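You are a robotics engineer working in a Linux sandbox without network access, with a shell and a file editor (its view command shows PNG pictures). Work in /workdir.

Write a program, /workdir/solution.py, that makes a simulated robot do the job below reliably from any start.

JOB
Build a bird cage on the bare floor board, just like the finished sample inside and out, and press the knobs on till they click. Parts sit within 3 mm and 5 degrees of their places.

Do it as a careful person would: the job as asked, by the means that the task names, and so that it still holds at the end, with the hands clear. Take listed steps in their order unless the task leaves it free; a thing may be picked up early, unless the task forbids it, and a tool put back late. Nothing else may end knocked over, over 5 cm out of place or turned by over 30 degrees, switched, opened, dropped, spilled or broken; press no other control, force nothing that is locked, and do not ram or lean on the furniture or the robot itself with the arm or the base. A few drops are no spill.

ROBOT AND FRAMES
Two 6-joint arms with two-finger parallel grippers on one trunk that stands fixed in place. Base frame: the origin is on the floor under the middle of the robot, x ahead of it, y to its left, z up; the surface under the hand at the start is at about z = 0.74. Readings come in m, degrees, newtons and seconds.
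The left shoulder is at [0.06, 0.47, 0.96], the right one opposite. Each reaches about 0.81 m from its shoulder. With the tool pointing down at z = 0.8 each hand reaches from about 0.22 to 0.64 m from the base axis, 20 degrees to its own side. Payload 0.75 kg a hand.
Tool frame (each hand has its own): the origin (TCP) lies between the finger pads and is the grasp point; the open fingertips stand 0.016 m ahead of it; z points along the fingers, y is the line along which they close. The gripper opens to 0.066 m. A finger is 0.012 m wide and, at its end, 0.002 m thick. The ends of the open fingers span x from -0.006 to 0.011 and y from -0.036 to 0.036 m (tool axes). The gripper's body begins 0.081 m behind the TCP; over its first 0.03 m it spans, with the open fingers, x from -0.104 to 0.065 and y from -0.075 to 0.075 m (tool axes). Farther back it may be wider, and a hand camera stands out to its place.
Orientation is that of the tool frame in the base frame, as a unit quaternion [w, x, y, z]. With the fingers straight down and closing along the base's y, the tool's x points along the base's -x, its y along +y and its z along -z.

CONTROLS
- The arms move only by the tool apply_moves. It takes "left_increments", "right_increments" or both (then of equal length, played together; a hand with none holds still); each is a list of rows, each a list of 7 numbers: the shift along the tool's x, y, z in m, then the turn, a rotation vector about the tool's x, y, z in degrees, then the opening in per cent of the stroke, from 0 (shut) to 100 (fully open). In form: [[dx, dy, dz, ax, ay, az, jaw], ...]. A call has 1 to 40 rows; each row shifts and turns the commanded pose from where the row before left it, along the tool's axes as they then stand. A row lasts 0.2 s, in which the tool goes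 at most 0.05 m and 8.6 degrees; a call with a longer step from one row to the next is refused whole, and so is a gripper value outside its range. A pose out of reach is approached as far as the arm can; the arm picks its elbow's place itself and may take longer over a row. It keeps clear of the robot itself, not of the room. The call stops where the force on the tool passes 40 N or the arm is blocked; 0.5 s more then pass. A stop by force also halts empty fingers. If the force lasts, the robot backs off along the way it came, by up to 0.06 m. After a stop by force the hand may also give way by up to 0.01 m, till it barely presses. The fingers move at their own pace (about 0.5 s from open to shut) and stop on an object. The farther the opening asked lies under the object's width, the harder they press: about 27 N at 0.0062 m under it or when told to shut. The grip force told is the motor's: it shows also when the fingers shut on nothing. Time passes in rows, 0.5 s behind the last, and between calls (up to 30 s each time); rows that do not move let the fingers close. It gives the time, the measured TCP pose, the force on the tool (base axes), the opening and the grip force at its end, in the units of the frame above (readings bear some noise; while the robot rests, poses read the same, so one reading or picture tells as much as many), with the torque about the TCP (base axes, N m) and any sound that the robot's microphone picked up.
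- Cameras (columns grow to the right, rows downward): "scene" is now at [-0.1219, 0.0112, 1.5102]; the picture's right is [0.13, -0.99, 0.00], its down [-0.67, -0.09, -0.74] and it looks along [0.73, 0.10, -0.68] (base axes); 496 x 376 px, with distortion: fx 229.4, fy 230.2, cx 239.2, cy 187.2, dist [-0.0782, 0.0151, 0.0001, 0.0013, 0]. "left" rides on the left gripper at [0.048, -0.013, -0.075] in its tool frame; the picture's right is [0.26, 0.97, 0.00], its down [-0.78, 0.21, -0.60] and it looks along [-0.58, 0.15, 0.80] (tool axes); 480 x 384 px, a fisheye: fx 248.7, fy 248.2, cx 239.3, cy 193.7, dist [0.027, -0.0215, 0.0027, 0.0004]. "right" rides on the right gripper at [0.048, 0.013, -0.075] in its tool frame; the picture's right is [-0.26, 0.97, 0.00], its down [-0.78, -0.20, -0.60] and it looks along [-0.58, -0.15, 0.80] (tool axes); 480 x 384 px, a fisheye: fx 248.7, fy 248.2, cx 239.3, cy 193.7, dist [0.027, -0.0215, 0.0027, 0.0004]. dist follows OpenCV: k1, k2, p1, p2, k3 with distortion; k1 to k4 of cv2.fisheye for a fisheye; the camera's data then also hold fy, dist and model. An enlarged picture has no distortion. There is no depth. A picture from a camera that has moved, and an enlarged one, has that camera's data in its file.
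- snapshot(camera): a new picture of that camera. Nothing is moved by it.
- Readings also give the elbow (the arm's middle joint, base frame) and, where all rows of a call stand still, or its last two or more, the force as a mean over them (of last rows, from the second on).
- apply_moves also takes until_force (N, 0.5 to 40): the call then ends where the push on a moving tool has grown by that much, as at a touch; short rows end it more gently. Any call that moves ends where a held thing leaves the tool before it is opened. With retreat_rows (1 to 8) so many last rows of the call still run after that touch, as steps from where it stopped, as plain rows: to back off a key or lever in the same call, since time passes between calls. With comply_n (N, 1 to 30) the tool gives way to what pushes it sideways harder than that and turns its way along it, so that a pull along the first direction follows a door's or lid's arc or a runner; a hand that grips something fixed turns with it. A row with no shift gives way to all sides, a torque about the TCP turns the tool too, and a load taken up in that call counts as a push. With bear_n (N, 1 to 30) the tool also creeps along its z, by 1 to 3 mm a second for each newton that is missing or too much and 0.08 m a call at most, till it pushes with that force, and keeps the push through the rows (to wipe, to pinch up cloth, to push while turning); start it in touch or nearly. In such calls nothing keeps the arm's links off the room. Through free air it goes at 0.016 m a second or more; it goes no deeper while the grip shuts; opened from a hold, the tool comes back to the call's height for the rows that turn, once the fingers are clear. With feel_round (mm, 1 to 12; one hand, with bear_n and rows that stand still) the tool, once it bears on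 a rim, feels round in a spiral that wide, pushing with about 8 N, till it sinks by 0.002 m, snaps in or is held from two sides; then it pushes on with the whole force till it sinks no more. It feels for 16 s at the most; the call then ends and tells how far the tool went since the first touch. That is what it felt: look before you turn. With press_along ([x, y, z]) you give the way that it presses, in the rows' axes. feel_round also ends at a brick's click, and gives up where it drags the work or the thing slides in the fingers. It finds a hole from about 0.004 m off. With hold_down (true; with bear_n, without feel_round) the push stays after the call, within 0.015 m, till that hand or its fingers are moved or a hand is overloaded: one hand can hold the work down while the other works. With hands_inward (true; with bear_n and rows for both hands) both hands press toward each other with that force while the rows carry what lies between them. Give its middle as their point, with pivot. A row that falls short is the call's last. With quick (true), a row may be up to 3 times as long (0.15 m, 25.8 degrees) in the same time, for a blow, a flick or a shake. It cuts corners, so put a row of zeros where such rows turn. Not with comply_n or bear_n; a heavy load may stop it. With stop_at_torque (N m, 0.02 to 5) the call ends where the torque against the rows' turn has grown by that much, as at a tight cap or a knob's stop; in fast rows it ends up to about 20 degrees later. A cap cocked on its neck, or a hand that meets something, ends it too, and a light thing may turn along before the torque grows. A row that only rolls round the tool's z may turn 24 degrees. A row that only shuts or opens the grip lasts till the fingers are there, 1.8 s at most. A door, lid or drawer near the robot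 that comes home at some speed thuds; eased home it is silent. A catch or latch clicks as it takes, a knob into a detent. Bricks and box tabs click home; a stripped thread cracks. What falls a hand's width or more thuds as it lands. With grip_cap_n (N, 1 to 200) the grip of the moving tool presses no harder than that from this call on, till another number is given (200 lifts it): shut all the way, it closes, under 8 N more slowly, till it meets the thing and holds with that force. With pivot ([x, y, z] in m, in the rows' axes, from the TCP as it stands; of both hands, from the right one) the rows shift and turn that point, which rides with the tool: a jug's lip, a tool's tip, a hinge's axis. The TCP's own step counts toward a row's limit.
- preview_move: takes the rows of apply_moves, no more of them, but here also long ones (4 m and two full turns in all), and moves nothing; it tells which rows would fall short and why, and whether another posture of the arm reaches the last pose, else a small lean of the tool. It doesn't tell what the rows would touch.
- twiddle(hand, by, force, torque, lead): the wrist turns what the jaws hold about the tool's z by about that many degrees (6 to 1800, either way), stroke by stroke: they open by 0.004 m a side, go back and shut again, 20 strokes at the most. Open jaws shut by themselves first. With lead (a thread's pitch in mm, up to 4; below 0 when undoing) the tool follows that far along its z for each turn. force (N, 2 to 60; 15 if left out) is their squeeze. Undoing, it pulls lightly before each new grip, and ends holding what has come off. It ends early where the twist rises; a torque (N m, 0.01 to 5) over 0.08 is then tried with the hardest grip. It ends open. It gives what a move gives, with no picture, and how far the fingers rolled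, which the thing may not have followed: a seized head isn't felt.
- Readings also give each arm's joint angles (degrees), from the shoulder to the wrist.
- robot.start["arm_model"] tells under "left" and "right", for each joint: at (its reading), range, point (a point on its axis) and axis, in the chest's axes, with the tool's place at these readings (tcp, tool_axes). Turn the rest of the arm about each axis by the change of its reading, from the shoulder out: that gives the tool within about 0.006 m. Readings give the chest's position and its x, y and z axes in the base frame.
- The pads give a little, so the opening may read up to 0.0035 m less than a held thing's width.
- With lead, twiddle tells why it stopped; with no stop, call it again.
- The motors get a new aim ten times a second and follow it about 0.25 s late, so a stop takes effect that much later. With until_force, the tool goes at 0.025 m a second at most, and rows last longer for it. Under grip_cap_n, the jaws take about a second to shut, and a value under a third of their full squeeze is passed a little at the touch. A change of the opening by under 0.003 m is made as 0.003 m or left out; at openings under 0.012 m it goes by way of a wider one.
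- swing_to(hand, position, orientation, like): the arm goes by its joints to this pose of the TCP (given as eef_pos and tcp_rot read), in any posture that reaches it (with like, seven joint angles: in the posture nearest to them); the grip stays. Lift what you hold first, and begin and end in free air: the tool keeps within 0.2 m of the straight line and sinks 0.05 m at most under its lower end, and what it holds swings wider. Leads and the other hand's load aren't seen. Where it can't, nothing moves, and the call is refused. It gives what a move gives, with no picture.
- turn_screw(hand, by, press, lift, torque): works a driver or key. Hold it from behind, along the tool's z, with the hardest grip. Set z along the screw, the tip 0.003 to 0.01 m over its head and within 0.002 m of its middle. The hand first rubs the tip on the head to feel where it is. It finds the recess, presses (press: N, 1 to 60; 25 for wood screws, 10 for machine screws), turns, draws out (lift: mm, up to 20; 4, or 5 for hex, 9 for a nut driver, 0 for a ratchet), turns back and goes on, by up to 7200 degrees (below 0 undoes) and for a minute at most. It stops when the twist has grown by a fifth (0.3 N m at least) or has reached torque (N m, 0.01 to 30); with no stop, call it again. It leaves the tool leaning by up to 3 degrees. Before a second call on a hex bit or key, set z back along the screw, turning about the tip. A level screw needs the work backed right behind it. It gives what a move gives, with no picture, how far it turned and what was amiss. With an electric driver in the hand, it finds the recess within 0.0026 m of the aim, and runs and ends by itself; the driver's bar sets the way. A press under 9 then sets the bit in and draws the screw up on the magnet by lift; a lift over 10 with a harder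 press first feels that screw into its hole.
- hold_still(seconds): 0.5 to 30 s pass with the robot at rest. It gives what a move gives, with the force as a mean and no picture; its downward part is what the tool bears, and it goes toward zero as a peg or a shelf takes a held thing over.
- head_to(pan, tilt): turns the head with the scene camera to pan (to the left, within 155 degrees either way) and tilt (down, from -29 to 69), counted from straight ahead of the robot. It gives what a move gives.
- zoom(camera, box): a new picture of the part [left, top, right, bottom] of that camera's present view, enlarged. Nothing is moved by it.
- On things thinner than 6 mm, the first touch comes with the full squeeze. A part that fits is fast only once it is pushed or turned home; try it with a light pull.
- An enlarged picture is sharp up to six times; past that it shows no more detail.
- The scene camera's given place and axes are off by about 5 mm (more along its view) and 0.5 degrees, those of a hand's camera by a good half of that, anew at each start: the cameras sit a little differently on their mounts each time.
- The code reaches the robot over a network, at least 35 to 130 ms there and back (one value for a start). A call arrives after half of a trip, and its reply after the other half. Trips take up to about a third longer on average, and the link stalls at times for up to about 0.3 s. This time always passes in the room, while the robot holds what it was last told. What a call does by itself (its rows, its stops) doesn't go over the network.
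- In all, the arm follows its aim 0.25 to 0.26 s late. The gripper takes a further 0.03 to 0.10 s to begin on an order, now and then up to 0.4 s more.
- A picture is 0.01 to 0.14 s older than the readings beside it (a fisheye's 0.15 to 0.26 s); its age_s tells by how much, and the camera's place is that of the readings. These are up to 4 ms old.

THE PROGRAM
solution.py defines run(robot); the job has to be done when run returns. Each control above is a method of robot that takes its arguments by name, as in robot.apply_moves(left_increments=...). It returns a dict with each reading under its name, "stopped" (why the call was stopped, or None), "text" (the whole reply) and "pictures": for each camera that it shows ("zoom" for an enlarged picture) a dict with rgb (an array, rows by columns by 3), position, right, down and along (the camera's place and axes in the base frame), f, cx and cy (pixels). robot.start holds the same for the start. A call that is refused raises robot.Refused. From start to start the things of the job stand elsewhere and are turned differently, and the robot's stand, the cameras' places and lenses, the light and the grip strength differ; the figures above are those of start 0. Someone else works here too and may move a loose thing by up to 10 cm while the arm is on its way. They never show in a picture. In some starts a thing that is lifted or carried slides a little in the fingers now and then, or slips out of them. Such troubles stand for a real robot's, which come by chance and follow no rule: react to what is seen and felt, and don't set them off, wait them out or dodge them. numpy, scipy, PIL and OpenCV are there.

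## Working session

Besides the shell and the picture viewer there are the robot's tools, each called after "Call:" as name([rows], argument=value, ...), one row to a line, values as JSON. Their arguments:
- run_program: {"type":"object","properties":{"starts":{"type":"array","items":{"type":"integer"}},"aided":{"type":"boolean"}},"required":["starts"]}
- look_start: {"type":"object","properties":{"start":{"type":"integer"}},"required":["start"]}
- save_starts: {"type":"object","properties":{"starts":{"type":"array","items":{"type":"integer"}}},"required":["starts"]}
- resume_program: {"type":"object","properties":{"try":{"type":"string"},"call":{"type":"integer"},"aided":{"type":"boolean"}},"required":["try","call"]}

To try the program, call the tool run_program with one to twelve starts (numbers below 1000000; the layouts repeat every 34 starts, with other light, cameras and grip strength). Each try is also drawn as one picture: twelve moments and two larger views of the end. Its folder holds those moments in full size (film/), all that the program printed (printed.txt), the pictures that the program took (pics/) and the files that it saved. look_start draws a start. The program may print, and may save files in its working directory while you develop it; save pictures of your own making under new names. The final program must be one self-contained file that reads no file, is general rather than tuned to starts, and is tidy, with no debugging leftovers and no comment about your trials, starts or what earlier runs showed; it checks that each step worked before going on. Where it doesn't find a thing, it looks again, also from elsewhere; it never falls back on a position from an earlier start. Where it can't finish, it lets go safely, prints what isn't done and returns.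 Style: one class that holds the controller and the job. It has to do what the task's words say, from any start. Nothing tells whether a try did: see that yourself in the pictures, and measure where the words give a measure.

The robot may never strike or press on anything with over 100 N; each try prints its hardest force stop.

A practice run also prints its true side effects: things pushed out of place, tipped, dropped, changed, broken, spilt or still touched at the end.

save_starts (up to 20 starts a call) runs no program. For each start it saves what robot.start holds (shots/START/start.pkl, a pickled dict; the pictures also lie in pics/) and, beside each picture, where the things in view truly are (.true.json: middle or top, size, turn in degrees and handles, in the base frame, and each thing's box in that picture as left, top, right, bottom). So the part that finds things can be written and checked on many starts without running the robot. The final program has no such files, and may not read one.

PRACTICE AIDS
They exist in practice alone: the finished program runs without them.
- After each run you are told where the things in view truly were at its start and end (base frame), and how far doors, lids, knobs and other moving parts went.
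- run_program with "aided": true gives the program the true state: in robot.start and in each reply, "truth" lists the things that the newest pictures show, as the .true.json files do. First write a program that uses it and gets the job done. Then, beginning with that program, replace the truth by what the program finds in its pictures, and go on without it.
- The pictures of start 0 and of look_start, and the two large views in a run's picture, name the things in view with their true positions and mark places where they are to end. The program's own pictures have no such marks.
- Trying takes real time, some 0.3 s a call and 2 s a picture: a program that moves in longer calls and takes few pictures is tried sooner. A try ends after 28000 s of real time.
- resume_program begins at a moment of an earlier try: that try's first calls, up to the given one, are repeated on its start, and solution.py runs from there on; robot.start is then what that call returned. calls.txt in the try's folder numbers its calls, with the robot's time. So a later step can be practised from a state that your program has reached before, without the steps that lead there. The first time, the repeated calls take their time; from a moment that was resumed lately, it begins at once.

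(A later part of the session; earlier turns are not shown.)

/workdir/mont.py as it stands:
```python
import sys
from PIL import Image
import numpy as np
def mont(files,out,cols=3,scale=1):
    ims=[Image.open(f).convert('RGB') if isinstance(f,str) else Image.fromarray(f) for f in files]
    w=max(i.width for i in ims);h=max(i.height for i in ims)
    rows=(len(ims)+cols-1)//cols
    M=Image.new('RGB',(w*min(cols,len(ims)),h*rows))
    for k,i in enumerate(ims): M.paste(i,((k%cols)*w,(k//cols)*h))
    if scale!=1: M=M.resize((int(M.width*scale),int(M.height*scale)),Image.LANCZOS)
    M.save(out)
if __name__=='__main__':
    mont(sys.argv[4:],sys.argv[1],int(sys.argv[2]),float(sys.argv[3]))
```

```bash
cd /workdir; cat tab.txt | cut -c1-260; cat lay.py; cat e6.py
```

```text
== 0 16 [0.3516, 0.225, 1.0358] [0.3261, -0.1338, 1.036] [7.5, 42.5] [-0.1219  0.0112  1.5102]
    cage floor board   0.523 0.126 0.750 y91 t0 [0.25, 0.188, 0.02]
    cage post          0.352 -0.177 0.840 y-89 t0 | 0.353 -0.227 0.840 y-89 t0 | 0.354 -0.277 0.840 y-89 t0 | 0.355 -0.327 0.840 y-89 t0 [0.02, 0.02, 0.187]
    short cage wall    0.458 0.393 0.822 y-68 t0 | 0.523 0.420 0.822 y-68 t0 [0.124, 0.006, 0.149]
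    cage door wall     0.587 0.446 0.822 y-68 t0 [0.204, 0.01, 0.149]
    long cage wall     0.652 0.472 0.822 y-68 t0 [0.204, 0.006, 0.149]
    bird perch         0.351 -0.127 0.788 y-89 t0 [0.02, 0.1, 0.083]
    seed cup           0.439 -0.093 0.756 y-95 t0 [0.038, 0.038, 0.032]
    cage roof          0.523 -0.326 0.760 y77 t0 [0.25, 0.166, 0.041]
    corner knob        0.281 0.193 0.750 y-108 t90 | 0.262 -0.024 0.750 y-94 t90 | 0.373 0.426 0.750 y6 t90 | 0.289 -0.181 0.750 y-85 t90 [0.021, 0.021, 0.027]
== 1 16 [0.2732, 0.0936, 1.0819] [0.3344, -0.1112, 0.9926] [-4.4, 55.2] [-0.1334 -0.0056  1.4925]
    cage floor board   0.508 -0.021 0.750 y-100 t0 [0.25, 0.188, 0.02]
    cage post          0.332 -0.259 0.840 y-88 t0 | 0.334 -0.309 0.840 y-88 t0 | 0.335 -0.359 0.840 y-88 t0 | 0.337 -0.409 0.840 y-88 t0 [0.02, 0.02, 0.187]
    short cage wall    0.297 0.321 0.822 y-85 t0 | 0.367 0.327 0.822 y-85 t0 [0.124, 0.006, 0.149]
    cage door wall     0.437 0.332 0.822 y-85 t0 [0.204, 0.01, 0.149]
    long cage wall     0.506 0.338 0.822 y-85 t0 [0.204, 0.006, 0.149]
    bird perch         0.330 -0.209 0.788 y-88 t0 [0.02, 0.1, 0.083]
    seed cup           0.311 -0.033 0.756 y176 t0 [0.038, 0.038, 0.032]
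    cage roof          0.562 -0.377 0.760 y87 t0 [0.25, 0.166, 0.041]
    corner knob        0.470 0.188 0.750 y84 t90 | 0.298 -0.124 0.750 y135 t90 | 0.416 -0.202 0.750 y96 t90 | 0.289 0.088 0.750 y-138 t90 [0.021, 0.021, 0.027]
== 2 16 [0.372, 0.1891, 0.9999] [0.2596, -0.1265, 1.0784] [-2.2, 52.3] [-0.13   -0.0029  1.4963]
    cage floor board   0.561 -0.050 0.750 y-90 t0 [0.25, 0.188, 0.02]
    cage post          0.444 -0.325 0.840 y-104 t0 | 0.432 -0.373 0.840 y-104 t0 | 0.419 -0.422 0.840 y-104 t0 | 0.407 -0.470 0.840 y-104 t0 [0.02, 0.02, 0.187]
    short cage wall    0.483 0.218 0.822 y-89 t0 | 0.553 0.219 0.822 y-89 t0 [0.124, 0.006, 0.149]
    cage door wall     0.623 0.219 0.822 y-89 t0 [0.204, 0.01, 0.149]
    long cage wall     0.693 0.220 0.822 y-89 t0 [0.204, 0.006, 0.149]
    bird perch         0.457 -0.276 0.788 y-104 t0 [0.02, 0.1, 0.083]
    seed cup           0.396 -0.170 0.756 y-88 t0 [0.038, 0.038, 0.032]
    cage roof          0.710 -0.288 0.760 y4 t0 [0.25, 0.166, 0.041]
    corner knob        0.558 0.374 0.750 y-33 t90 | 0.411 0.077 0.750 y-93 t90 | 0.440 0.006 0.750 y95 t90 | 0.571 0.117 0.750 y-44 t90 [0.021, 0.021, 0.027]
== 3 16 [0.3119, 0.3268, 1.0313] [0.2857, -0.038, 1.0536] [4.1, 55.9] [-0.134   0.0053  1.4916]
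    cage floor board   0.511 0.162 0.750 y-9 t0 
    cage post          0.386 -0.104 0.840 y-95 t0 | 0.382 -0.154 0.840 y-95 t0 | 0.378 -0.204 0.840 y-95 t0 | 0.373 -0.254 0.840 y-95 t0 
    short cage wall    0.340 0.390 0.822 y-88 t0 | 0.410 0.393 0.822 y-88 t0 
    cage door wall     0.480 0.396 0.822 y-88 t0 
    long cage wall     0.550 0.399 0.822 y-88 t0 
    bird perch         0.391 -0.055 0.788 y-95 t0 
    seed cup           0.285 -0.257 0.756 y159 t0 
    cage roof          0.581 -0.228 0.760 y165 t0 
    corner knob        0.283 0.312 0.750 y125 t90 | 0.299 0.178 0.750 y37 t90 | 0.313 0.130 0.750 y-94 t90 | 0.326 0.240 0.750 y34 t90 
== 4 16 [0.3561, 0.2188, 1.041] [0.3422, -0.084, 1.0082] [-0.3, 46.9] [-1.2480e-01 -5.0000e-04  1.5037e+00]
    cage floor board   0.573 0.055 0.750 y-10 t0 
    cage post          0.345 -0.129 0.840 y-88 t0 | 0.347 -0.179 0.840 y-88 t0 | 0.349 -0.229 0.840 y-88 t0 | 0.351 -0.279 0.840 y-88 t0 
    short cage wall    0.490 0.381 0.822 y-87 t0 | 0.560 0.384 0.822 y-87 t0 
    cage door wall     0.630 0.387 0.822 y-87 t0 
    long cage wall     0.700 0.390 0.822 y-87 t0 
    bird perch         0.343 -0.079 0.788 y-88 t0 
    seed cup           0.450 -0.419 0.756 y116 t0 
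    cage roof          0.560 -0.191 0.760 y-177 t0 
    corner knob        0.421 0.295 0.750 y26 t90 | 0.544 0.242 0.750 y44 t90 | 0.376 0.204 0.750 y-15 t90 | 0.599 0.211 0.750 y27 t90 
== 5 16 [0.3433, 0.0784, 0.9668] [0.3449, -0.235, 1.0911] [-9.6, 55.1] [-0.134  -0.0125  1.4926]
    cage floor board   0.478 -0.082 0.750 y-88 t0 
    cage post          0.324 -0.339 0.840 y-96 t0 | 0.319 -0.389 0.840 y-96 t0 | 0.314 -0.439 0.840 y-96 t0 | 0.309 -0.488 0.840 y-96 t0 
    short cage wall    0.420 0.226 0.822 y-84 t0 | 0.489 0.233 0.822 y-84 t0 
    cage door wall     0.559 0.240 0.822 y-84 t0 
    long cage wall     0.629 0.247 0.822 y-84 t0 
    bird perch         0.329 -0.289 0.788 y-96 t0 
    seed cup           0.445 -0.408 0.756 y150 t0 
    cage roof          0.601 -0.403 0.760 y-91 t0 
    corner knob        0.336 0.008 0.750 y119 t90 | 0.280 0.109 0.750 y152 t90 | 0.305 -0.101 0.750 y-80 t90 | 0.642 -0.100 0.750 y-47 t90 
== 6 16 [0.3522, 0.224, 0.9945] [0.3414, -0.088, 1.0063] [3.7, 51.6] [-0.1294  0.0049  1.4973]
    cage floor board   0.562 0.059 0.750 y-61 t0 
    cage post          0.367 -0.203 0.840 y-93 t0 | 0.364 -0.253 0.840 y-93 t0 | 0.361 -0.303 0.840 y-93 t0 | 0.359 -0.353 0.840 y-93 t0 
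    short cage wall    0.421 0.427 0.822 y-111 t0 | 0.486 0.401 0.822 y-111 t0 
    cage door wall     0.551 0.375 0.822 y-111 t0 
    long cage wall     0.616 0.350 0.822 y-111 t0 
    bird perch         0.369 -0.153 0.788 y-93 t0 
    seed cup           0.376 -0.024 0.756 y23 t0 
    cage roof          0.655 -0.380 0.760 y111 t0 
    corner knob        0.306 -0.052 0.750 y169 t90 | 0.490 -0.178 0.750 y143 t90 | 0.390 0.152 0.750 y-95 t90 | 0.360 0.219 0.750 y-127 t90 
== 7 16 [0.3632, 0.2053, 1.0383] [0.3367, -0.1037, 1.0292] [9.3, 55.1] [-0.134   0.0119  1.4926]
    cage floor board   0.526 0.108 0.750 y-6 t0 
    cage post          0.413 -0.106 0.840 y-89 t0 | 0.414 -0.155 0.840 y-89 t0 | 0.415 -0.205 0.840 y-89 t0 | 0.415 -0.255 0.840 y-89 t0 
    short cage wall    0.362 0.391 0.822 y-91 t0 | 0.432 0.390 0.822 y-91 t0 
    cage door wall     0.502 0.390 0.822 y-91 t0 
    long cage wall     0.572 0.389 0.822 y-91 t0 
    bird perch         0.413 -0.056 0.788 y-89 t0 
    seed cup           0.318 0.031 0.756 y64 t0 
    cage roof          0.649 -0.135 0.760 y167 t0 
    corner knob        0.698 0.253 0.750 y-30 t90 | 0.319 0.093 0.750 y74 t90 | 0.332 0.232 0.750 y4 t90 | 0.341 -0.154 0.750 y-34 t90 
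== 8 16 [0.281, 0.0644, 1.0456] [0.2994, -0.1874, 1.0827] [-6.9, 47.0] [-0.1255 -0.0099  1.5037]
    cage floor board   0.495 -0.002 0.750 y-92 t0 
    cage post          0.331 -0.351 0.840 y-89 t0 | 0.332 -0.401 0.840 y-89 t0 | 0.333 -0.451 0.840 y-89 t0 | 0.334 -0.501 0.840 y-89 t0 
    short cage wall    0.328 0.266 0.822 y-86 t0 | 0.398 0.271 0.822 y-86 t0 
    cage door wall     0.468 0.275 0.822 y-86 t0 
    long cage wall     0.538 0.280 0.822 y-86 t0 
    bird perch         0.330 -0.301 0.788 y-89 t0 
    seed cup           0.273 -0.153 0.756 y-13 t0 
    cage roof          0.569 -0.390 0.760 y157 t0 
    corner knob        0.340 0.138 0.750 y65 t90 | 0.503 -0.172 0.750 y-137 t90 | 0.302 0.054 0.750 y-45 t90 | 0.419 -0.229 0.750 y-169 t90 
== 9 16 [0.441, 0.2986, 1.012] [0.3444, -0.0741, 0.9671] [3.5, 59.2] [-0.1378  0.0042  1.4874]
    cage floor board   0.561 0.058 0.750 y29 t0 
    cage post          0.405 -0.190 0.840 y-88 t0 | 0.407 -0.239 0.840 y-88 t0 | 0.409 -0.289 0.840 y-88 t0 | 0.411 -0.339 0.840 y-88 t0 
    short cage wall    0.494 0.386 0.822 y-96 t0 | 0.564 0.379 0.822 y-96 t0 
    cage door wall     0.633 0.372 0.822 y-96 t0 
    long cage wall     0.703 0.365 0.822 y-96 t0 
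    bird perch         0.403 -0.140 0.788 y-88 t0 
    seed cup           0.328 -0.197 0.756 y-28 t0 
    cage roof          0.637 -0.245 0.760 y-31 t0 
    corner knob        0.404 0.377 0.750 y-61 t90 | 0.331 0.155 0.750 y-129 t90 | 0.334 0.056 0.750 y-49 t90 | 0.487 0.233 0.750 y34 t90 
== 10 16 [0.4094, 0.2898, 1.0603] [0.281, -0.064, 1.0508] [-0.1, 41.0] [-1.2000e-01 -1.0000e-04  1.5125e+00]
    cage floor board   0.551 0.069 0.750 y-89 t0 
    cage post          0.449 -0.170 0.840 y-87 t0 | 0.452 -0.220 0.840 y-87 t0 | 0.455 -0.270 0.840 y-87 t0 | 0.458 -0.319 0.840 y-87 t0 
    short cage wall    0.490 0.405 0.822 y-75 t0 | 0.557 0.424 0.822 y-75 t0 
    cage door wall     0.625 0.442 0.822 y-75 t0 
    long cage wall     0.692 0.460 0.822 y-75 t0 
    bird perch         0.447 -0.120 0.788 y-87 t0 
    seed cup           0.370 -0.249 0.756 y102 t0 
    cage roof          0.681 -0.205 0.760 y15 t0 
    corner knob        0.592 0.293 0.750 y-61 t90 | 0.376 -0.169 0.750 y-22 t90 | 0.384 -0.068 0.750 y-72 t90 | 0.502 0.262 0.750 y20 t90 
== 11 16 [0.4269, 0.3637, 0.9962] [0.3448, -0.0726, 0.9669] [3.5, 47.6] [-0.1255  0.005   1.5029]
    cage floor board   0.553 0.139 0.750 y90 t0 
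    cage post          0.392 -0.193 0.840 y-100 t0 | 0.383 -0.242 0.840 y-100 t0 | 0.374 -0.292 0.840 y-100 t0 | 0.365 -0.341 0.840 y-100 t0 
    short cage wall    0.389 0.368 0.822 y-67 t0 | 0.453 0.396 0.822 y-67 t0 
    cage door wall     0.517 0.423 0.822 y-67 t0 
    long cage wall     0.582 0.451 0.822 y-67 t0 
    bird perch         0.401 -0.144 0.788 y-100 t0 
    seed cup           0.329 0.166 0.756 y64 t0 
    cage roof          0.626 -0.176 0.760 y90 t0 
    corner knob        0.356 0.251 0.750 y63 t90 | 0.457 -0.038 0.750 y144 t90 | 0.371 0.021 0.750 y7 t90 | 0.304 0.315 0.750 y-117 t90 
== 12 16 [0.2742, 0.0895, 1.0841] [0.3146, -0.1598, 1.0751] [-11.0, 51.0] [-0.1301 -0.015   1.4981]
    cage floor board   0.546 0.034 0.750 y-5 t0 
    cage post          0.399 -0.266 0.840 y-82 t0 | 0.406 -0.315 0.840 y-82 t0 | 0.412 -0.365 0.840 y-82 t0 | 0.419 -0.415 0.840 y-82 t0 
    short cage wall    0.491 0.313 0.822 y-81 t0 | 0.560 0.324 0.822 y-81 t0 
    cage door wall     0.629 0.335 0.822 y-81 t0 
    long cage wall     0.698 0.345 0.822 y-81 t0 
    bird perch         0.392 -0.216 0.788 y-82 t0 
    seed cup           0.316 -0.415 0.756 y-137 t0 
    cage roof          0.660 -0.299 0.760 y2 t0 
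    corner knob        0.403 0.207 0.750 y173 t90 | 0.464 0.188 0.750 y-81 t90 | 0.351 0.184 0.750 y-93 t90 | 0.381 -0.061 0.750 y-4 t90 
== 13 16 [0.2731, 0.0946, 1.0571] [0.3248, -0.1377, 1.0199] [-3.8, 50.5] [-0.1284 -0.0052  1.4986]
    cage floor board   0.476 0.060 0.750 y-92 t0 
    cage post          0.415 -0.184 0.840 y-88 t0 | 0.416 -0.234 0.840 y-88 t0 | 0.418 -0.284 0.840 y-88 t0 | 0.419 -0.334 0.840 y-88 t0 
    short cage wall    0.400 0.427 0.822 y-123 t0 | 0.459 0.388 0.822 y-123 t0 
    cage door wall     0.517 0.350 0.822 y-123 t0 
    long cage wall     0.575 0.311 0.822 y-123 t0 
    bird perch         0.413 -0.135 0.788 y-88 t0 
    seed cup           0.317 -0.244 0.756 y-161 t0 
    cage roof          0.637 -0.332 0.760 y20 t0 
    corner knob        0.631 0.100 0.750 y-143 t90 | 0.340 0.011 0.750 y-44 t90 | 0.331 0.123 0.750 y-167 t90 | 0.335 -0.328 0.750 y6 t90 
== 14 16 [0.3227, 0.143, 1.0088] [0.3223, -0.1435, 1.0353] [2.5, 42.0] [-0.1208  0.0037  1.511 ]
    cage floor board   0.467 0.064 0.750 y-88 t0 
    cage post          0.357 -0.253 0.840 y-80 t0 | 0.365 -0.302 0.840 y-80 t0 | 0.374 -0.351 0.840 y-80 t0 | 0.383 -0.401 0.840 y-80 t0 
    short cage wall    0.326 0.391 0.822 y-91 t0 | 0.396 0.390 0.822 y-91 t0 
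    cage door wall     0.466 0.390 0.822 y-91 t0 
    long cage wall     0.536 0.389 0.822 y-91 t0 
    bird perch         0.348 -0.204 0.788 y-80 t0 
    seed cup           0.610 0.018 0.756 y-24 t0 
    cage roof          0.570 -0.235 0.760 y-99 t0 
    corner knob        0.384 0.229 0.750 y134 t90 | 0.272 0.309 0.750 y-53 t90 | 0.285 0.159 0.750 y-165 t90 | 0.327 0.025 0.750 y-170 t90 
== 15 16 [0.3163, 0.1579, 1.0688] [0.3329, -0.1159, 1.0088] [3.2, 49.6] [-0.1274  0.0044  1.5   ]
    cage floor board   0.551 0.019 0.750 y-167 t0 
    cage post          0.360 -0.216 0.840 y-77 t0 | 0.372 -0.265 0.840 y-77 t0 | 0.383 -0.314 0.840 y-77 t0 | 0.395 -0.362 0.840 y-77 t0 
    short cage wall    0.399 0.386 0.822 y-91 t0 | 0.469 0.384 0.822 y-91 t0 
    cage door wall     0.539 0.383 0.822 y-91 t0 
    long cage wall     0.608 0.381 0.822 y-91 t0 
    bird perch         0.349 -0.168 0.788 y-77 t0 
    seed cup           0.345 -0.030 0.756 y-41 t0 
    cage roof          0.622 -0.307 0.760 y-128 t0 
    corner knob        0.375 0.039 0.750 y170 t90 | 0.565 0.203 0.750 y-171 t90 | 0.507 0.188 0.750 y-71 t90 | 0.443 0.176 0.750 y179 t90 
== 16 16 [0.3207, 0.1476, 1.0303] [0.276, -0.0838, 1.0855] [-7.8, 43.2] [-0.1225 -0.0115  1.5093]
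    cage floor board   0.496 0.026 0.750 y55 t0 
    cage post          0.337 -0.280 0.840 y-89 t0 | 0.337 -0.330 0.840 y-89 t0 | 0.338 -0.380 0.840 y-89 t0 | 0.339 -0.430 0.840 y-89 t0 
    short cage wall    0.445 0.342 0.822 y-98 t0 | 0.514 0.332 0.822 y-98 t0 
    cage door wall     0.583 0.322 0.822 y-98 t0 
    long cage wall     0.652 0.312 0.822 y-98 t0 
    bird perch         0.336 -0.230 0.788 y-89 t0 
    seed cup           0.424 -0.250 0.756 y101 t0 
    cage roof          0.598 -0.333 0.760 y-62 t0 
    corner knob        0.349 0.216 0.750 y114 t90 | 0.288 0.144 0.750 y88 t90 | 0.302 -0.141 0.750 y64 t90 | 0.285 0.075 0.750 y-127 t90 
== 17 16 [0.3538, 0.2219, 1.0738] [0.3383, -0.0978, 0.994] [4.7, 59.0] [-0.1376  0.0057  1.4876]
    cage floor board   0.537 0.082 0.750 y176 t0 
    cage post          0.400 -0.205 0.840 y-90 t0 | 0.400 -0.255 0.840 y-90 t0 | 0.400 -0.305 0.840 y-90 t0 | 0.400 -0.355 0.840 y-90 t0 
    short cage wall    0.428 0.450 0.822 y-120 t0 | 0.488 0.415 0.822 y-120 t0 
    cage door wall     0.549 0.381 0.822 y-120 t0 
    long cage wall     0.610 0.346 0.822 y-120 t0 
    bird perch         0.400 -0.155 0.788 y-90 t0 
    seed cup           0.355 0.019 0.756 y-82 t0 
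    cage roof          0.662 -0.323 0.760 y85 t0 
    corner knob        0.336 0.363 0.750 y-28 t90 | 0.377 -0.069 0.750 y-154 t90 | 0.574 -0.055 0.750 y87 t90 | 0.329 -0.269 0.750 y-65 t90 
== 18 16 [0.4143, 0.279, 1.0049] [0.3409, -0.0881, 0.9965] [-3.6, 48.1] [-0.1261 -0.0052  1.5021]
    cage floor board   0.546 0.041 0.750 y-138 t0 
    cage post          0.398 -0.239 0.840 y-94 t0 | 0.395 -0.289 0.840 y-94 t0 | 0.392 -0.339 0.840 y-94 t0 | 0.389 -0.389 0.840 y-94 t0 
    short cage wall    0.361 0.378 0.822 y-94 t0 | 0.431 0.373 0.822 y-94 t0 
    cage door wall     0.501 0.369 0.822 y-94 t0 
    long cage wall     0.571 0.364 0.822 y-94 t0 
    bird perch         0.401 -0.189 0.788 y-94 t0 
    seed cup           0.318 -0.277 0.756 y-75 t0 
    cage roof          0.631 -0.315 0.760 y-178 t0 
    corner knob        0.491 0.234 0.750 y-178 t90 | 0.357 -0.008 0.750 y135 t90 | 0.337 0.188 0.750 y80 t90 | 0.432 0.258 0.750 y87 t90 
== 19 16 [0.2808, 0.0656, 1.0482] [0.3715, -0.1887, 1.0234] [-10.2, 62.2] [-0.1423 -0.0117  1.4839]
    cage floor board   0.498 -0.045 0.750 y177 t0 
    cage post          0.316 -0.247 0.840 y-80 t0 | 0.324 -0.296 0.840 y-80 t0 | 0.333 -0.346 0.840 y-80 t0 | 0.341 -0.395 0.840 y-80 t0 
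    short cage wall    0.356 0.262 0.822 y-83 t0 | 0.425 0.271 0.822 y-83 t0 
    cage door wall     0.495 0.281 0.822 y-83 t0 
    long cage wall     0.564 0.290 0.822 y-83 t0 
    bird perch         0.307 -0.198 0.788 y-80 t0 
    seed cup           0.314 -0.055 0.756 y138 t0 
    cage roof          0.586 -0.395 0.760 y-11 t0 
    corner knob        0.381 0.101 0.750 y-159 t90 | 0.491 -0.201 0.750 y-127 t90 | 0.320 0.125 0.750 y80 t90 | 0.328 0.063 0.750 y-73 t90 
== 20 16 [0.3287, 0.1296, 1.0202] [0.318, -0.1541, 1.0555] [-2.3, 51.7] [-0.1295 -0.0031  1.4972]
    cage floor board   0.485 -0.044 0.750 y-3 t0 
    cage post          0.390 -0.247 0.840 y-97 t0 | 0.384 -0.297 0.840 y-97 t0 | 0.378 -0.347 0.840 y-97 t0 | 0.372 -0.396 0.840 y-97 t0 
    short cage wall    0.449 0.355 0.822 y-102 t0 | 0.518 0.340 0.822 y-102 t0 
    cage door wall     0.586 0.325 0.822 y-102 t0 
    long cage wall     0.654 0.310 0.822 y-102 t0 
    bird perch         0.396 -0.198 0.788 y-97 t0 
    seed cup           0.445 0.151 0.756 y100 t0 
    cage roof          0.576 -0.423 0.760 y3 t0 
    corner knob        0.373 0.347 0.750 y104 t90 | 0.516 0.109 0.750 y168 t90 | 0.517 0.194 0.750 y-8 t90 | 0.323 -0.015 0.750 y-164 t90 
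== 21 16 [0.3448, 0.0748, 1.0292] [0.3454, -0.2338, 1.0792] [-5.6, 59.1] [-0.1378 -0.0069  1.4876]
    cage floor board   0.495 0.043 0.750 y162 t0 
    cage post          0.329 -0.293 0.840 y-74 t0 | 0.343 -0.341 0.840 y-74 t0 | 0.356 -0.389 0.840 y-74 t0 | 0.370 -0.437 0.840 y-74 t0 
    short cage wall    0.378 0.328 0.822 y-90 t0 | 0.448 0.328 0.822 y-90 t0 
    cage door wall     0.518 0.328 0.822 y-90 t0 
    long cage wall     0.588 0.328 0.822 y-90 t0 
    bird perch         0.315 -0.245 0.788 y-74 t0 
    seed cup           0.442 -0.145 0.756 y-105 t0 
    cage roof          0.580 -0.386 0.760 y-129 t0 
    corner knob        0.301 0.005 0.750 y134 t90 | 0.291 0.104 0.750 y-175 t90 | 0.288 -0.044 0.750 y30 t90 | 0.520 -0.136 0.750 y107 t90 
== 22 16 [0.2709, 0.1005, 1.0842] [0.3112, -0.1672, 1.0777] [-1.5, 48.4] [-0.1262 -0.0022  1.5015]
    cage floor board   0.576 0.052 0.750 y-175 t0 
    cage post          0.435 -0.207 0.840 y-95 t0 | 0.431 -0.257 0.840 y-95 t0 | 0.426 -0.307 0.840 y-95 t0 | 0.422 -0.357 0.840 y-95 t0 
    short cage wall    0.431 0.355 0.822 y-96 t0 | 0.500 0.347 0.822 y-96 t0 
    cage door wall     0.570 0.340 0.822 y-96 t0 
    long cage wall     0.640 0.332 0.822 y-96 t0 
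    bird perch         0.439 -0.158 0.788 y-95 t0 
    seed cup           0.378 -0.033 0.756 y-117 t0 
    cage roof          0.655 -0.171 0.760 y2 t0 
    corner knob        0.471 0.210 0.750 y47 t90 | 0.380 0.146 0.750 y31 t90 | 0.591 0.186 0.750 y-151 t90 | 0.355 -0.191 0.750 y85 t90 
== 23 16 [0.3234, 0.1421, 0.9904] [0.3443, -0.0711, 1.007] [2.7, 49.4] [-0.1273  0.0038  1.5001]
    cage floor board   0.555 0.064 0.750 y87 t0 
    cage post          0.383 -0.224 0.840 y-83 t0 | 0.389 -0.274 0.840 y-83 t0 | 0.396 -0.324 0.840 y-83 t0 | 0.402 -0.373 0.840 y-83 t0 
    short cage wall    0.423 0.388 0.822 y-86 t0 | 0.493 0.393 0.822 y-86 t0 
    cage door wall     0.562 0.398 0.822 y-86 t0 
    long cage wall     0.632 0.403 0.822 y-86 t0 
    bird perch         0.376 -0.175 0.788 y-83 t0 
    seed cup           0.409 0.028 0.756 y42 t0 
    cage roof          0.605 -0.247 0.760 y-25 t0 
    corner knob        0.381 0.212 0.750 y-174 t90 | 0.384 0.147 0.750 y-134 t90 | 0.320 0.184 0.750 y89 t90 | 0.361 0.091 0.750 y87 t90 
== 24 16 [0.3379, 0.1002, 0.9989] [0.261, -0.1236, 1.0907] [5.1, 50.1] [-0.1282  0.007   1.4992]
    cage floor board   0.501 -0.005 0.750 y179 t0 
    cage post          0.345 -0.202 0.840 y-90 t0 | 0.345 -0.252 0.840 y-90 t0 | 0.345 -0.302 0.840 y-90 t0 | 0.345 -0.352 0.840 y-90 t0 
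    short cage wall    0.417 0.343 0.822 y-77 t0 | 0.485 0.359 0.822 y-77 t0 
    cage door wall     0.554 0.375 0.822 y-77 t0 
    long cage wall     0.622 0.390 0.822 y-77 t0 
    bird perch         0.345 -0.152 0.788 y-90 t0 
    seed cup           0.329 0.053 0.756 y-162 t0 
    cage roof          0.594 -0.416 0.760 y-78 t0 
    corner knob        0.460 0.150 0.750 y121 t90 | 0.582 0.204 0.750 y-133 t90 | 0.348 0.188 0.750 y119 t90 | 0.519 -0.150 0.750 y61 t90 
== 25 16 [0.2599, 0.1266, 1.0815] [0.3394, -0.0938, 0.9963] [14.9, 48.7] [-0.1292  0.0206  1.5012]
    cage floor board   0.630 0.111 0.750 y-94 t0 
    cage post          0.470 -0.112 0.840 y-90 t0 | 0.469 -0.162 0.840 y-90 t0 | 0.469 -0.212 0.840 y-90 t0 | 0.469 -0.262 0.840 y-90 t0 
    short cage wall    0.486 0.366 0.822 y-63 t0 | 0.548 0.398 0.822 y-63 t0 
    cage door wall     0.610 0.430 0.822 y-63 t0 
    long cage wall     0.672 0.462 0.822 y-63 t0 
    bird perch         0.470 -0.062 0.788 y-90 t0 
    seed cup           0.419 0.042 0.756 y80 t0 
    cage roof          0.685 -0.259 0.760 y95 t0 
    corner knob        0.460 0.181 0.750 y-170 t90 | 0.478 0.126 0.750 y159 t90 | 0.366 0.298 0.750 y-26 t90 | 0.385 -0.165 0.750 y24 t90 
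== 26 16 [0.3147, 0.1614, 1.0635] [0.3234, -0.1402, 1.0278] [0.5, 48.1] [-1.2590e-01  6.0000e-04  1.5021e+00]
    cage floor board   0.559 0.026 0.750 y-90 t0 
    cage post          0.405 -0.198 0.840 y-88 t0 | 0.406 -0.248 0.840 y-88 t0 | 0.408 -0.298 0.840 y-88 t0 | 0.410 -0.348 0.840 y-88 t0 
    short cage wall    0.444 0.370 0.822 y-98 t0 | 0.513 0.360 0.822 y-98 t0 
    cage door wall     0.583 0.350 0.822 y-98 t0 
    long cage wall     0.652 0.340 0.822 y-98 t0 
    bird perch         0.403 -0.148 0.788 y-88 t0 
    seed cup           0.337 -0.006 0.756 y-138 t0 
    cage roof          0.620 -0.315 0.760 y58 t0 
    corner knob        0.496 0.199 0.750 y-175 t90 | 0.694 0.173 0.750 y38 t90 | 0.427 0.092 0.750 y92 t90 | 0.377 0.091 0.750 y-32 t90 
== 27 16 [0.3399, 0.0933, 0.9909] [0.3172, -0.1554, 1.0554] [0.1, 51.2] [-1.2890e-01  2.0000e-04  1.4978e+00]
    cage floor board   0.530 0.007 0.750 y-175 t0 
    cage post          0.368 -0.277 0.840 y-95 t0 | 0.364 -0.327 0.840 y-95 t0 | 0.360 -0.377 0.840 y-95 t0 | 0.356 -0.426 0.840 y-95 t0 
    short cage wall    0.408 0.335 0.822 y-91 t0 | 0.478 0.334 0.822 y-91 t0 
    cage door wall     0.548 0.334 0.822 y-91 t0 
    long cage wall     0.618 0.333 0.822 y-91 t0 
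    bird perch         0.372 -0.227 0.788 y-95 t0 
    seed cup           0.347 -0.105 0.756 y47 t0 
    cage roof          0.608 -0.320 0.760 y-86 t0 
    corner knob        0.282 0.311 0.750 y176 t90 | 0.535 0.199 0.750 y-26 t90 | 0.389 0.175 0.750 y-90 t90 | 0.279 -0.296 0.750 y-19 t90 
== 28 16 [0.3712, 0.191, 1.003] [0.2789, -0.0726, 1.061] [5.2, 45.8] [-0.1242  0.0074  1.5054]
    cage floor board   0.583 0.078 0.750 y-66 t0 
    cage post          0.482 -0.241 0.840 y-95 t0 | 0.477 -0.291 0.840 y-95 t0 | 0.473 -0.341 0.840 y-95 t0 | 0.469 -0.390 0.840 y-95 t0 
    short cage wall    0.438 0.383 0.822 y-87 t0 | 0.508 0.386 0.822 y-87 t0 
    cage door wall     0.578 0.390 0.822 y-87 t0 
    long cage wall     0.648 0.393 0.822 y-87 t0 
    bird perch         0.486 -0.191 0.788 y-95 t0 
    seed cup           0.423 -0.117 0.756 y-10 t0 
    cage roof          0.701 -0.296 0.760 y63 t0 
    corner knob        0.416 0.169 0.750 y119 t90 | 0.385 0.355 0.750 y-113 t90 | 0.499 -0.106 0.750 y168 t90 | 0.394 0.264 0.750 y-156 t90 
== 29 16 [0.2696, 0.1035, 1.0771] [0.3649, -0.2021, 1.0381] [-6.4, 49.3] [-0.1275 -0.0089  1.5004]
    cage floor board   0.579 0.041 0.750 y90 t0 
    cage post          0.435 -0.259 0.840 y-89 t0 | 0.436 -0.309 0.840 y-89 t0 | 0.437 -0.359 0.840 y-89 t0 | 0.438 -0.409 0.840 y-89 t0 
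    short cage wall    0.494 0.269 0.822 y-84 t0 | 0.564 0.277 0.822 y-84 t0 
    cage door wall     0.633 0.285 0.822 y-84 t0 
    long cage wall     0.703 0.293 0.822 y-84 t0 
    bird perch         0.434 -0.209 0.788 y-89 t0 
    seed cup           0.532 -0.129 0.756 y-106 t0 
    cage roof          0.705 -0.318 0.760 y-78 t0 
    corner knob        0.437 0.165 0.750 y-169 t90 | 0.396 0.280 0.750 y-129 t90 | 0.403 -0.019 0.750 y168 t90 | 0.362 -0.393 0.750 y4 t90 
== 30 16 [0.3405, 0.0923, 1.0051] [0.3081, -0.1727, 1.0789] [2.5, 41.6] [-0.1206  0.0038  1.5115]
    cage floor board   0.534 -0.011 0.750 y162 t0 
    cage post          0.416 -0.244 0.840 y-88 t0 | 0.418 -0.294 0.840 y-88 t0 | 0.419 -0.344 0.840 y-88 t0 | 0.421 -0.394 0.840 y-88 t0 
    short cage wall    0.428 0.227 0.822 y-69 t0 | 0.493 0.252 0.822 y-69 t0 
    cage door wall     0.559 0.276 0.822 y-69 t0 
    long cage wall     0.624 0.301 0.822 y-69 t0 
    bird perch         0.415 -0.194 0.788 y-88 t0 
    seed cup           0.319 -0.202 0.756 y59 t0 
    cage roof          0.652 -0.403 0.760 y79 t0 
    corner knob        0.334 0.075 0.750 y125 t90 | 0.348 0.146 0.750 y146 t90 | 0.353 -0.369 0.750 y79 t90 | 0.346 -0.074 0.750 y-142 t90 
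== 31 16 [0.3718, 0.2433, 0.9916] [0.2766, -0.0814, 1.0481] [5.9, 54.2] [-0.1324  0.0078  1.4938]
    cage floor board   0.468 0.105 0.750 y-76 t0 
    cage post          0.366 -0.176 0.840 y-84 t0 | 0.371 -0.226 0.840 y-84 t0 | 0.377 -0.276 0.840 y-84 t0 | 0.382 -0.325 0.840 y-84 t0 
    short cage wall    0.366 0.417 0.822 y-87 t0 | 0.435 0.420 0.822 y-87 t0 
    cage door wall     0.505 0.424 0.822 y-87 t0 
    long cage wall     0.575 0.428 0.822 y-87 t0 
    bird perch         0.360 -0.127 0.788 y-84 t0 
    seed cup           0.289 0.358 0.756 y90 t0 
    cage roof          0.600 -0.202 0.760 y92 t0 
    corner knob        0.391 0.299 0.750 y34 t90 | 0.274 -0.091 0.750 y96 t90 | 0.263 -0.189 0.750 y-173 t90 | 0.284 -0.322 0.750 y-21 t90 
== 32 16 [0.3393, 0.0942, 0.9966] [0.3201, -0.1482, 1.0277] [-4.2, 49.5] [-0.1274 -0.0059  1.5001]
    cage floor board   0.490 -0.024 0.750 y-91 t0 
    cage post          0.389 -0.276 0.840 y-96 t0 | 0.384 -0.326 0.840 y-96 t0 | 0.378 -0.376 0.840 y-96 t0 | 0.373 -0.425 0.840 y-96 t0 
    short cage wall    0.400 0.318 0.822 y-76 t0 | 0.468 0.335 0.822 y-76 t0 
    cage door wall     0.536 0.352 0.822 y-76 t0 
    long cage wall     0.603 0.369 0.822 y-76 t0 
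    bird perch         0.394 -0.226 0.788 y-96 t0 
    seed cup           0.340 -0.104 0.756 y-83 t0 
    cage roof          0.597 -0.460 0.760 y84 t0 
    corner knob        0.350 -0.005 0.750 y116 t90 | 0.478 0.140 0.750 y22 t90 | 0.383 0.155 0.750 y-64 t90 | 0.634 0.155 0.750 y3 t90 
== 33 16 [0.4501, 0.2864, 0.9884] [0.2757, -0.087, 1.0815] [-3.4, 58.5] [-0.1369 -0.0042  1.4884]
    cage floor board   0.464 0.059 0.750 y-101 t0 
    cage post          0.303 -0.214 0.840 y-96 t0 | 0.298 -0.264 0.840 y-96 t0 | 0.293 -0.313 0.840 y-96 t0 | 0.288 -0.363 0.840 y-96 t0 
    short cage wall    0.393 0.333 0.822 y-85 t0 | 0.463 0.339 0.822 y-85 t0 
    cage door wall     0.533 0.346 0.822 y-85 t0 
    long cage wall     0.602 0.353 0.822 y-85 t0 
    bird perch         0.308 -0.164 0.788 y-96 t0 
    seed cup           0.416 -0.139 0.756 y110 t0 
    cage roof          0.548 -0.337 0.760 y-8 t0 
    corner knob        0.284 0.295 0.750 y111 t90 | 0.324 0.372 0.750 y85 t90 | 0.267 0.180 0.750 y158 t90 | 0.291 0.050 0.750 y156 t90 
import json,pickle,numpy as np
def layout(s):
    T={}
    for c in ['scene','left','right']:
        for t in json.load(open(f'/workdir/shots/{s%34}/pics/000_{c}.true.json'))['things']:
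            T[(t['name'],tuple(t['centre']))]=t
    by={}
    for (n,c),t in T.items(): by.setdefault(n,[]).append(t)
    return by
def run(robot):
    d=Dev(robot);rng=np.random.default_rng(1)
    tr={}
    for t in robot.start['truth']: tr.setdefault(t['name'],[]).append(np.array(t['centre']))
    b=tr['cage floor board'][0]
    d.swing('left',pose(tool_R(0,90),[.3,.45,1.1]));d.swing('right',pose(tool_R(0,90),[.3,-.45,1.1]))
    d.call('snapshot',camera='scene')
    for X in (b,tr['cage post'][1],tr['cage door wall'][0],tr['cage roof'][0]): zoom_at(d,'scene',X,50)
    for h in ('left','right'):
        others=[b,tr['cage door wall'][0]] if h=='left' else [b,tr['cage post'][1],tr['cage roof'][0]]
        n=0
        while n<22:
            X=others[n%len(others)];rad=np.degrees(np.arctan2(*(X-SH[h])[1::-1]))
            az=rad+rng.uniform(-70,70);pitch=rng.uniform(35,95);R=tool_R(az,pitch,rng.uniform(-25,25))
            look=R@[-.45,0,.89]
            if look[2]>-.3: continue
            z=rng.uniform(.99,1.06);p=X+look*(z-X[2])/look[2]+np.r_[rng.uniform(-.05,.05,2),0]
            T=pose(R,p);q0=np.array(d.last[h+'_joint angles'])[[0,1,3,4,5,6]];q=ik(h,T,np.array([30,0,90,0,60,0]))
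            if q is None or q[2]<30 or q[2]>135 or abs(q[4])>110 or abs(q[3])>90 or abs(q[5])>150 or p[0]<.22 or abs(p[1])>.6: continue
            d.swing(h,T,like=[q[0],q[1],0,*q[2:]]);d.call('hold_still',seconds=.5);d.call('snapshot',camera=h);zoom_at(d,h,X,85);n+=1
        d.swing(h,pose(tool_R(0,90),[.3,SH[h][1],1.1]))
    d.swing('left',pose(tool_R(-90,10),[.35,.05,1.05]))
    for roll in (0,90):
        d.swing('right',pose(tool_R(0,90,roll),[.35,-.17,1.02]))
        d.call('snapshot',camera='left');zoom_at(d,'scene',[.35,-.17,1.08],60)
    d.save()
```

View /workdir/start0/pics/000_scene.png

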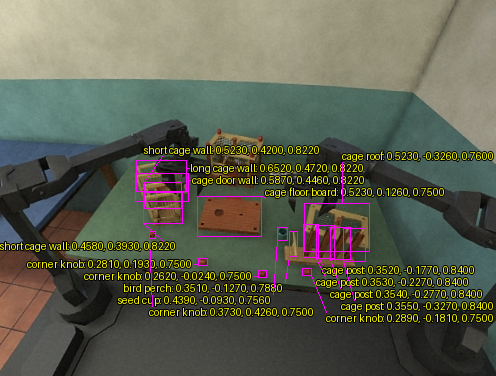

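```bash
cd /workdir; ls runs; ls v | head -80 | tr '\n' ' '; ls runs/010_start0/pics | tail -12; cat shape.json | tr -d '\n' | cut -c1-1500
```

```text
002_start1
004_start0
005_start0
006_start0
007_start0
008_start0
009_start0
010_start0
010_start17
010_start5
m.png 205_right.json
205_right.png
206_zoom.json
206_zoom.png
210_left.json
210_left.png
211_zoom.json
211_zoom.png
214_left.json
214_left.png
215_zoom.json
215_zoom.png
{"bx": 125, "by": 85.20668493724457, "tabx": 34.764560895831956, "taby": 102.92178045825975, "tab0": -18.674105258547186, "tab1": -1.270983238641541, "sx": 107.9178825667957, "sy": 68.14505054141057, "sh": 6.225398786557468, "sl": -0.48659351099278264, "sld": 2.4137918149996316, "sd": 13.22161090198932, "px": -44.96185045676066, "py": 0.2087502108208944, "rx": 52.258635260675476, "ry": 0.31714624795584445, "rr": 20.391108729096338, "rl": -0.4300220887162462, "rd": 13.53801864463385, "gr": 3.595402959721538, "po": 10, "core": 5.618191860344203, "ph": 149.49259500531412, "pegr": 4.077625872988142, "peg1": 171.86363702555383, "pegt": 174, "pegr2": 2.664894971304122, "ten": 13, "stem": 5.625714403969294, "col": 9.522858507985829, "colh": 4.082055306758308, "barr": 5.025499689435656, "barz": 64.84718241940207, "barl": 50.26252544146721, "cr": 19.185149196580902, "cr0": 18.539257649197353, "ch0": 5.2967296552808705, "chh": 31.51517597685074, "ci": 15.990180099022641, "kr": 10.362354087770825, "k1": 18.371527183515745, "kr2": 8.938050451455961, "k2": 22.80813655427508, "kr3": 4.713853356611157, "k3": 26.57154263039273, "kl": 27, "kf": 6.16497336233099, "kfd": 2.2117861639420964, "kb": 4.101350797261367, "ox": 125, "oy": 83.05019376009773, "ot": 7.2776177068113315, "oiy": 52.81807215015425, "oix": 99.13206305916133, "om": 13.087782985214046, "h0": 10.579106317032199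, "h1": 5.511155585755979, "hz1": 22.935445442514713, "h2": 11.8109658699649, "hz2": 26.81144568580902, "hz3": 30.451245
```

```bash
cd /workdir; P=runs/010_start0/pics; python3 mont.py v/m.png 2 1.5 $P/210_left.png $P/211_zoom.png $P/214_left.png $P/215_zoom.png
```

```text
(no output)
```

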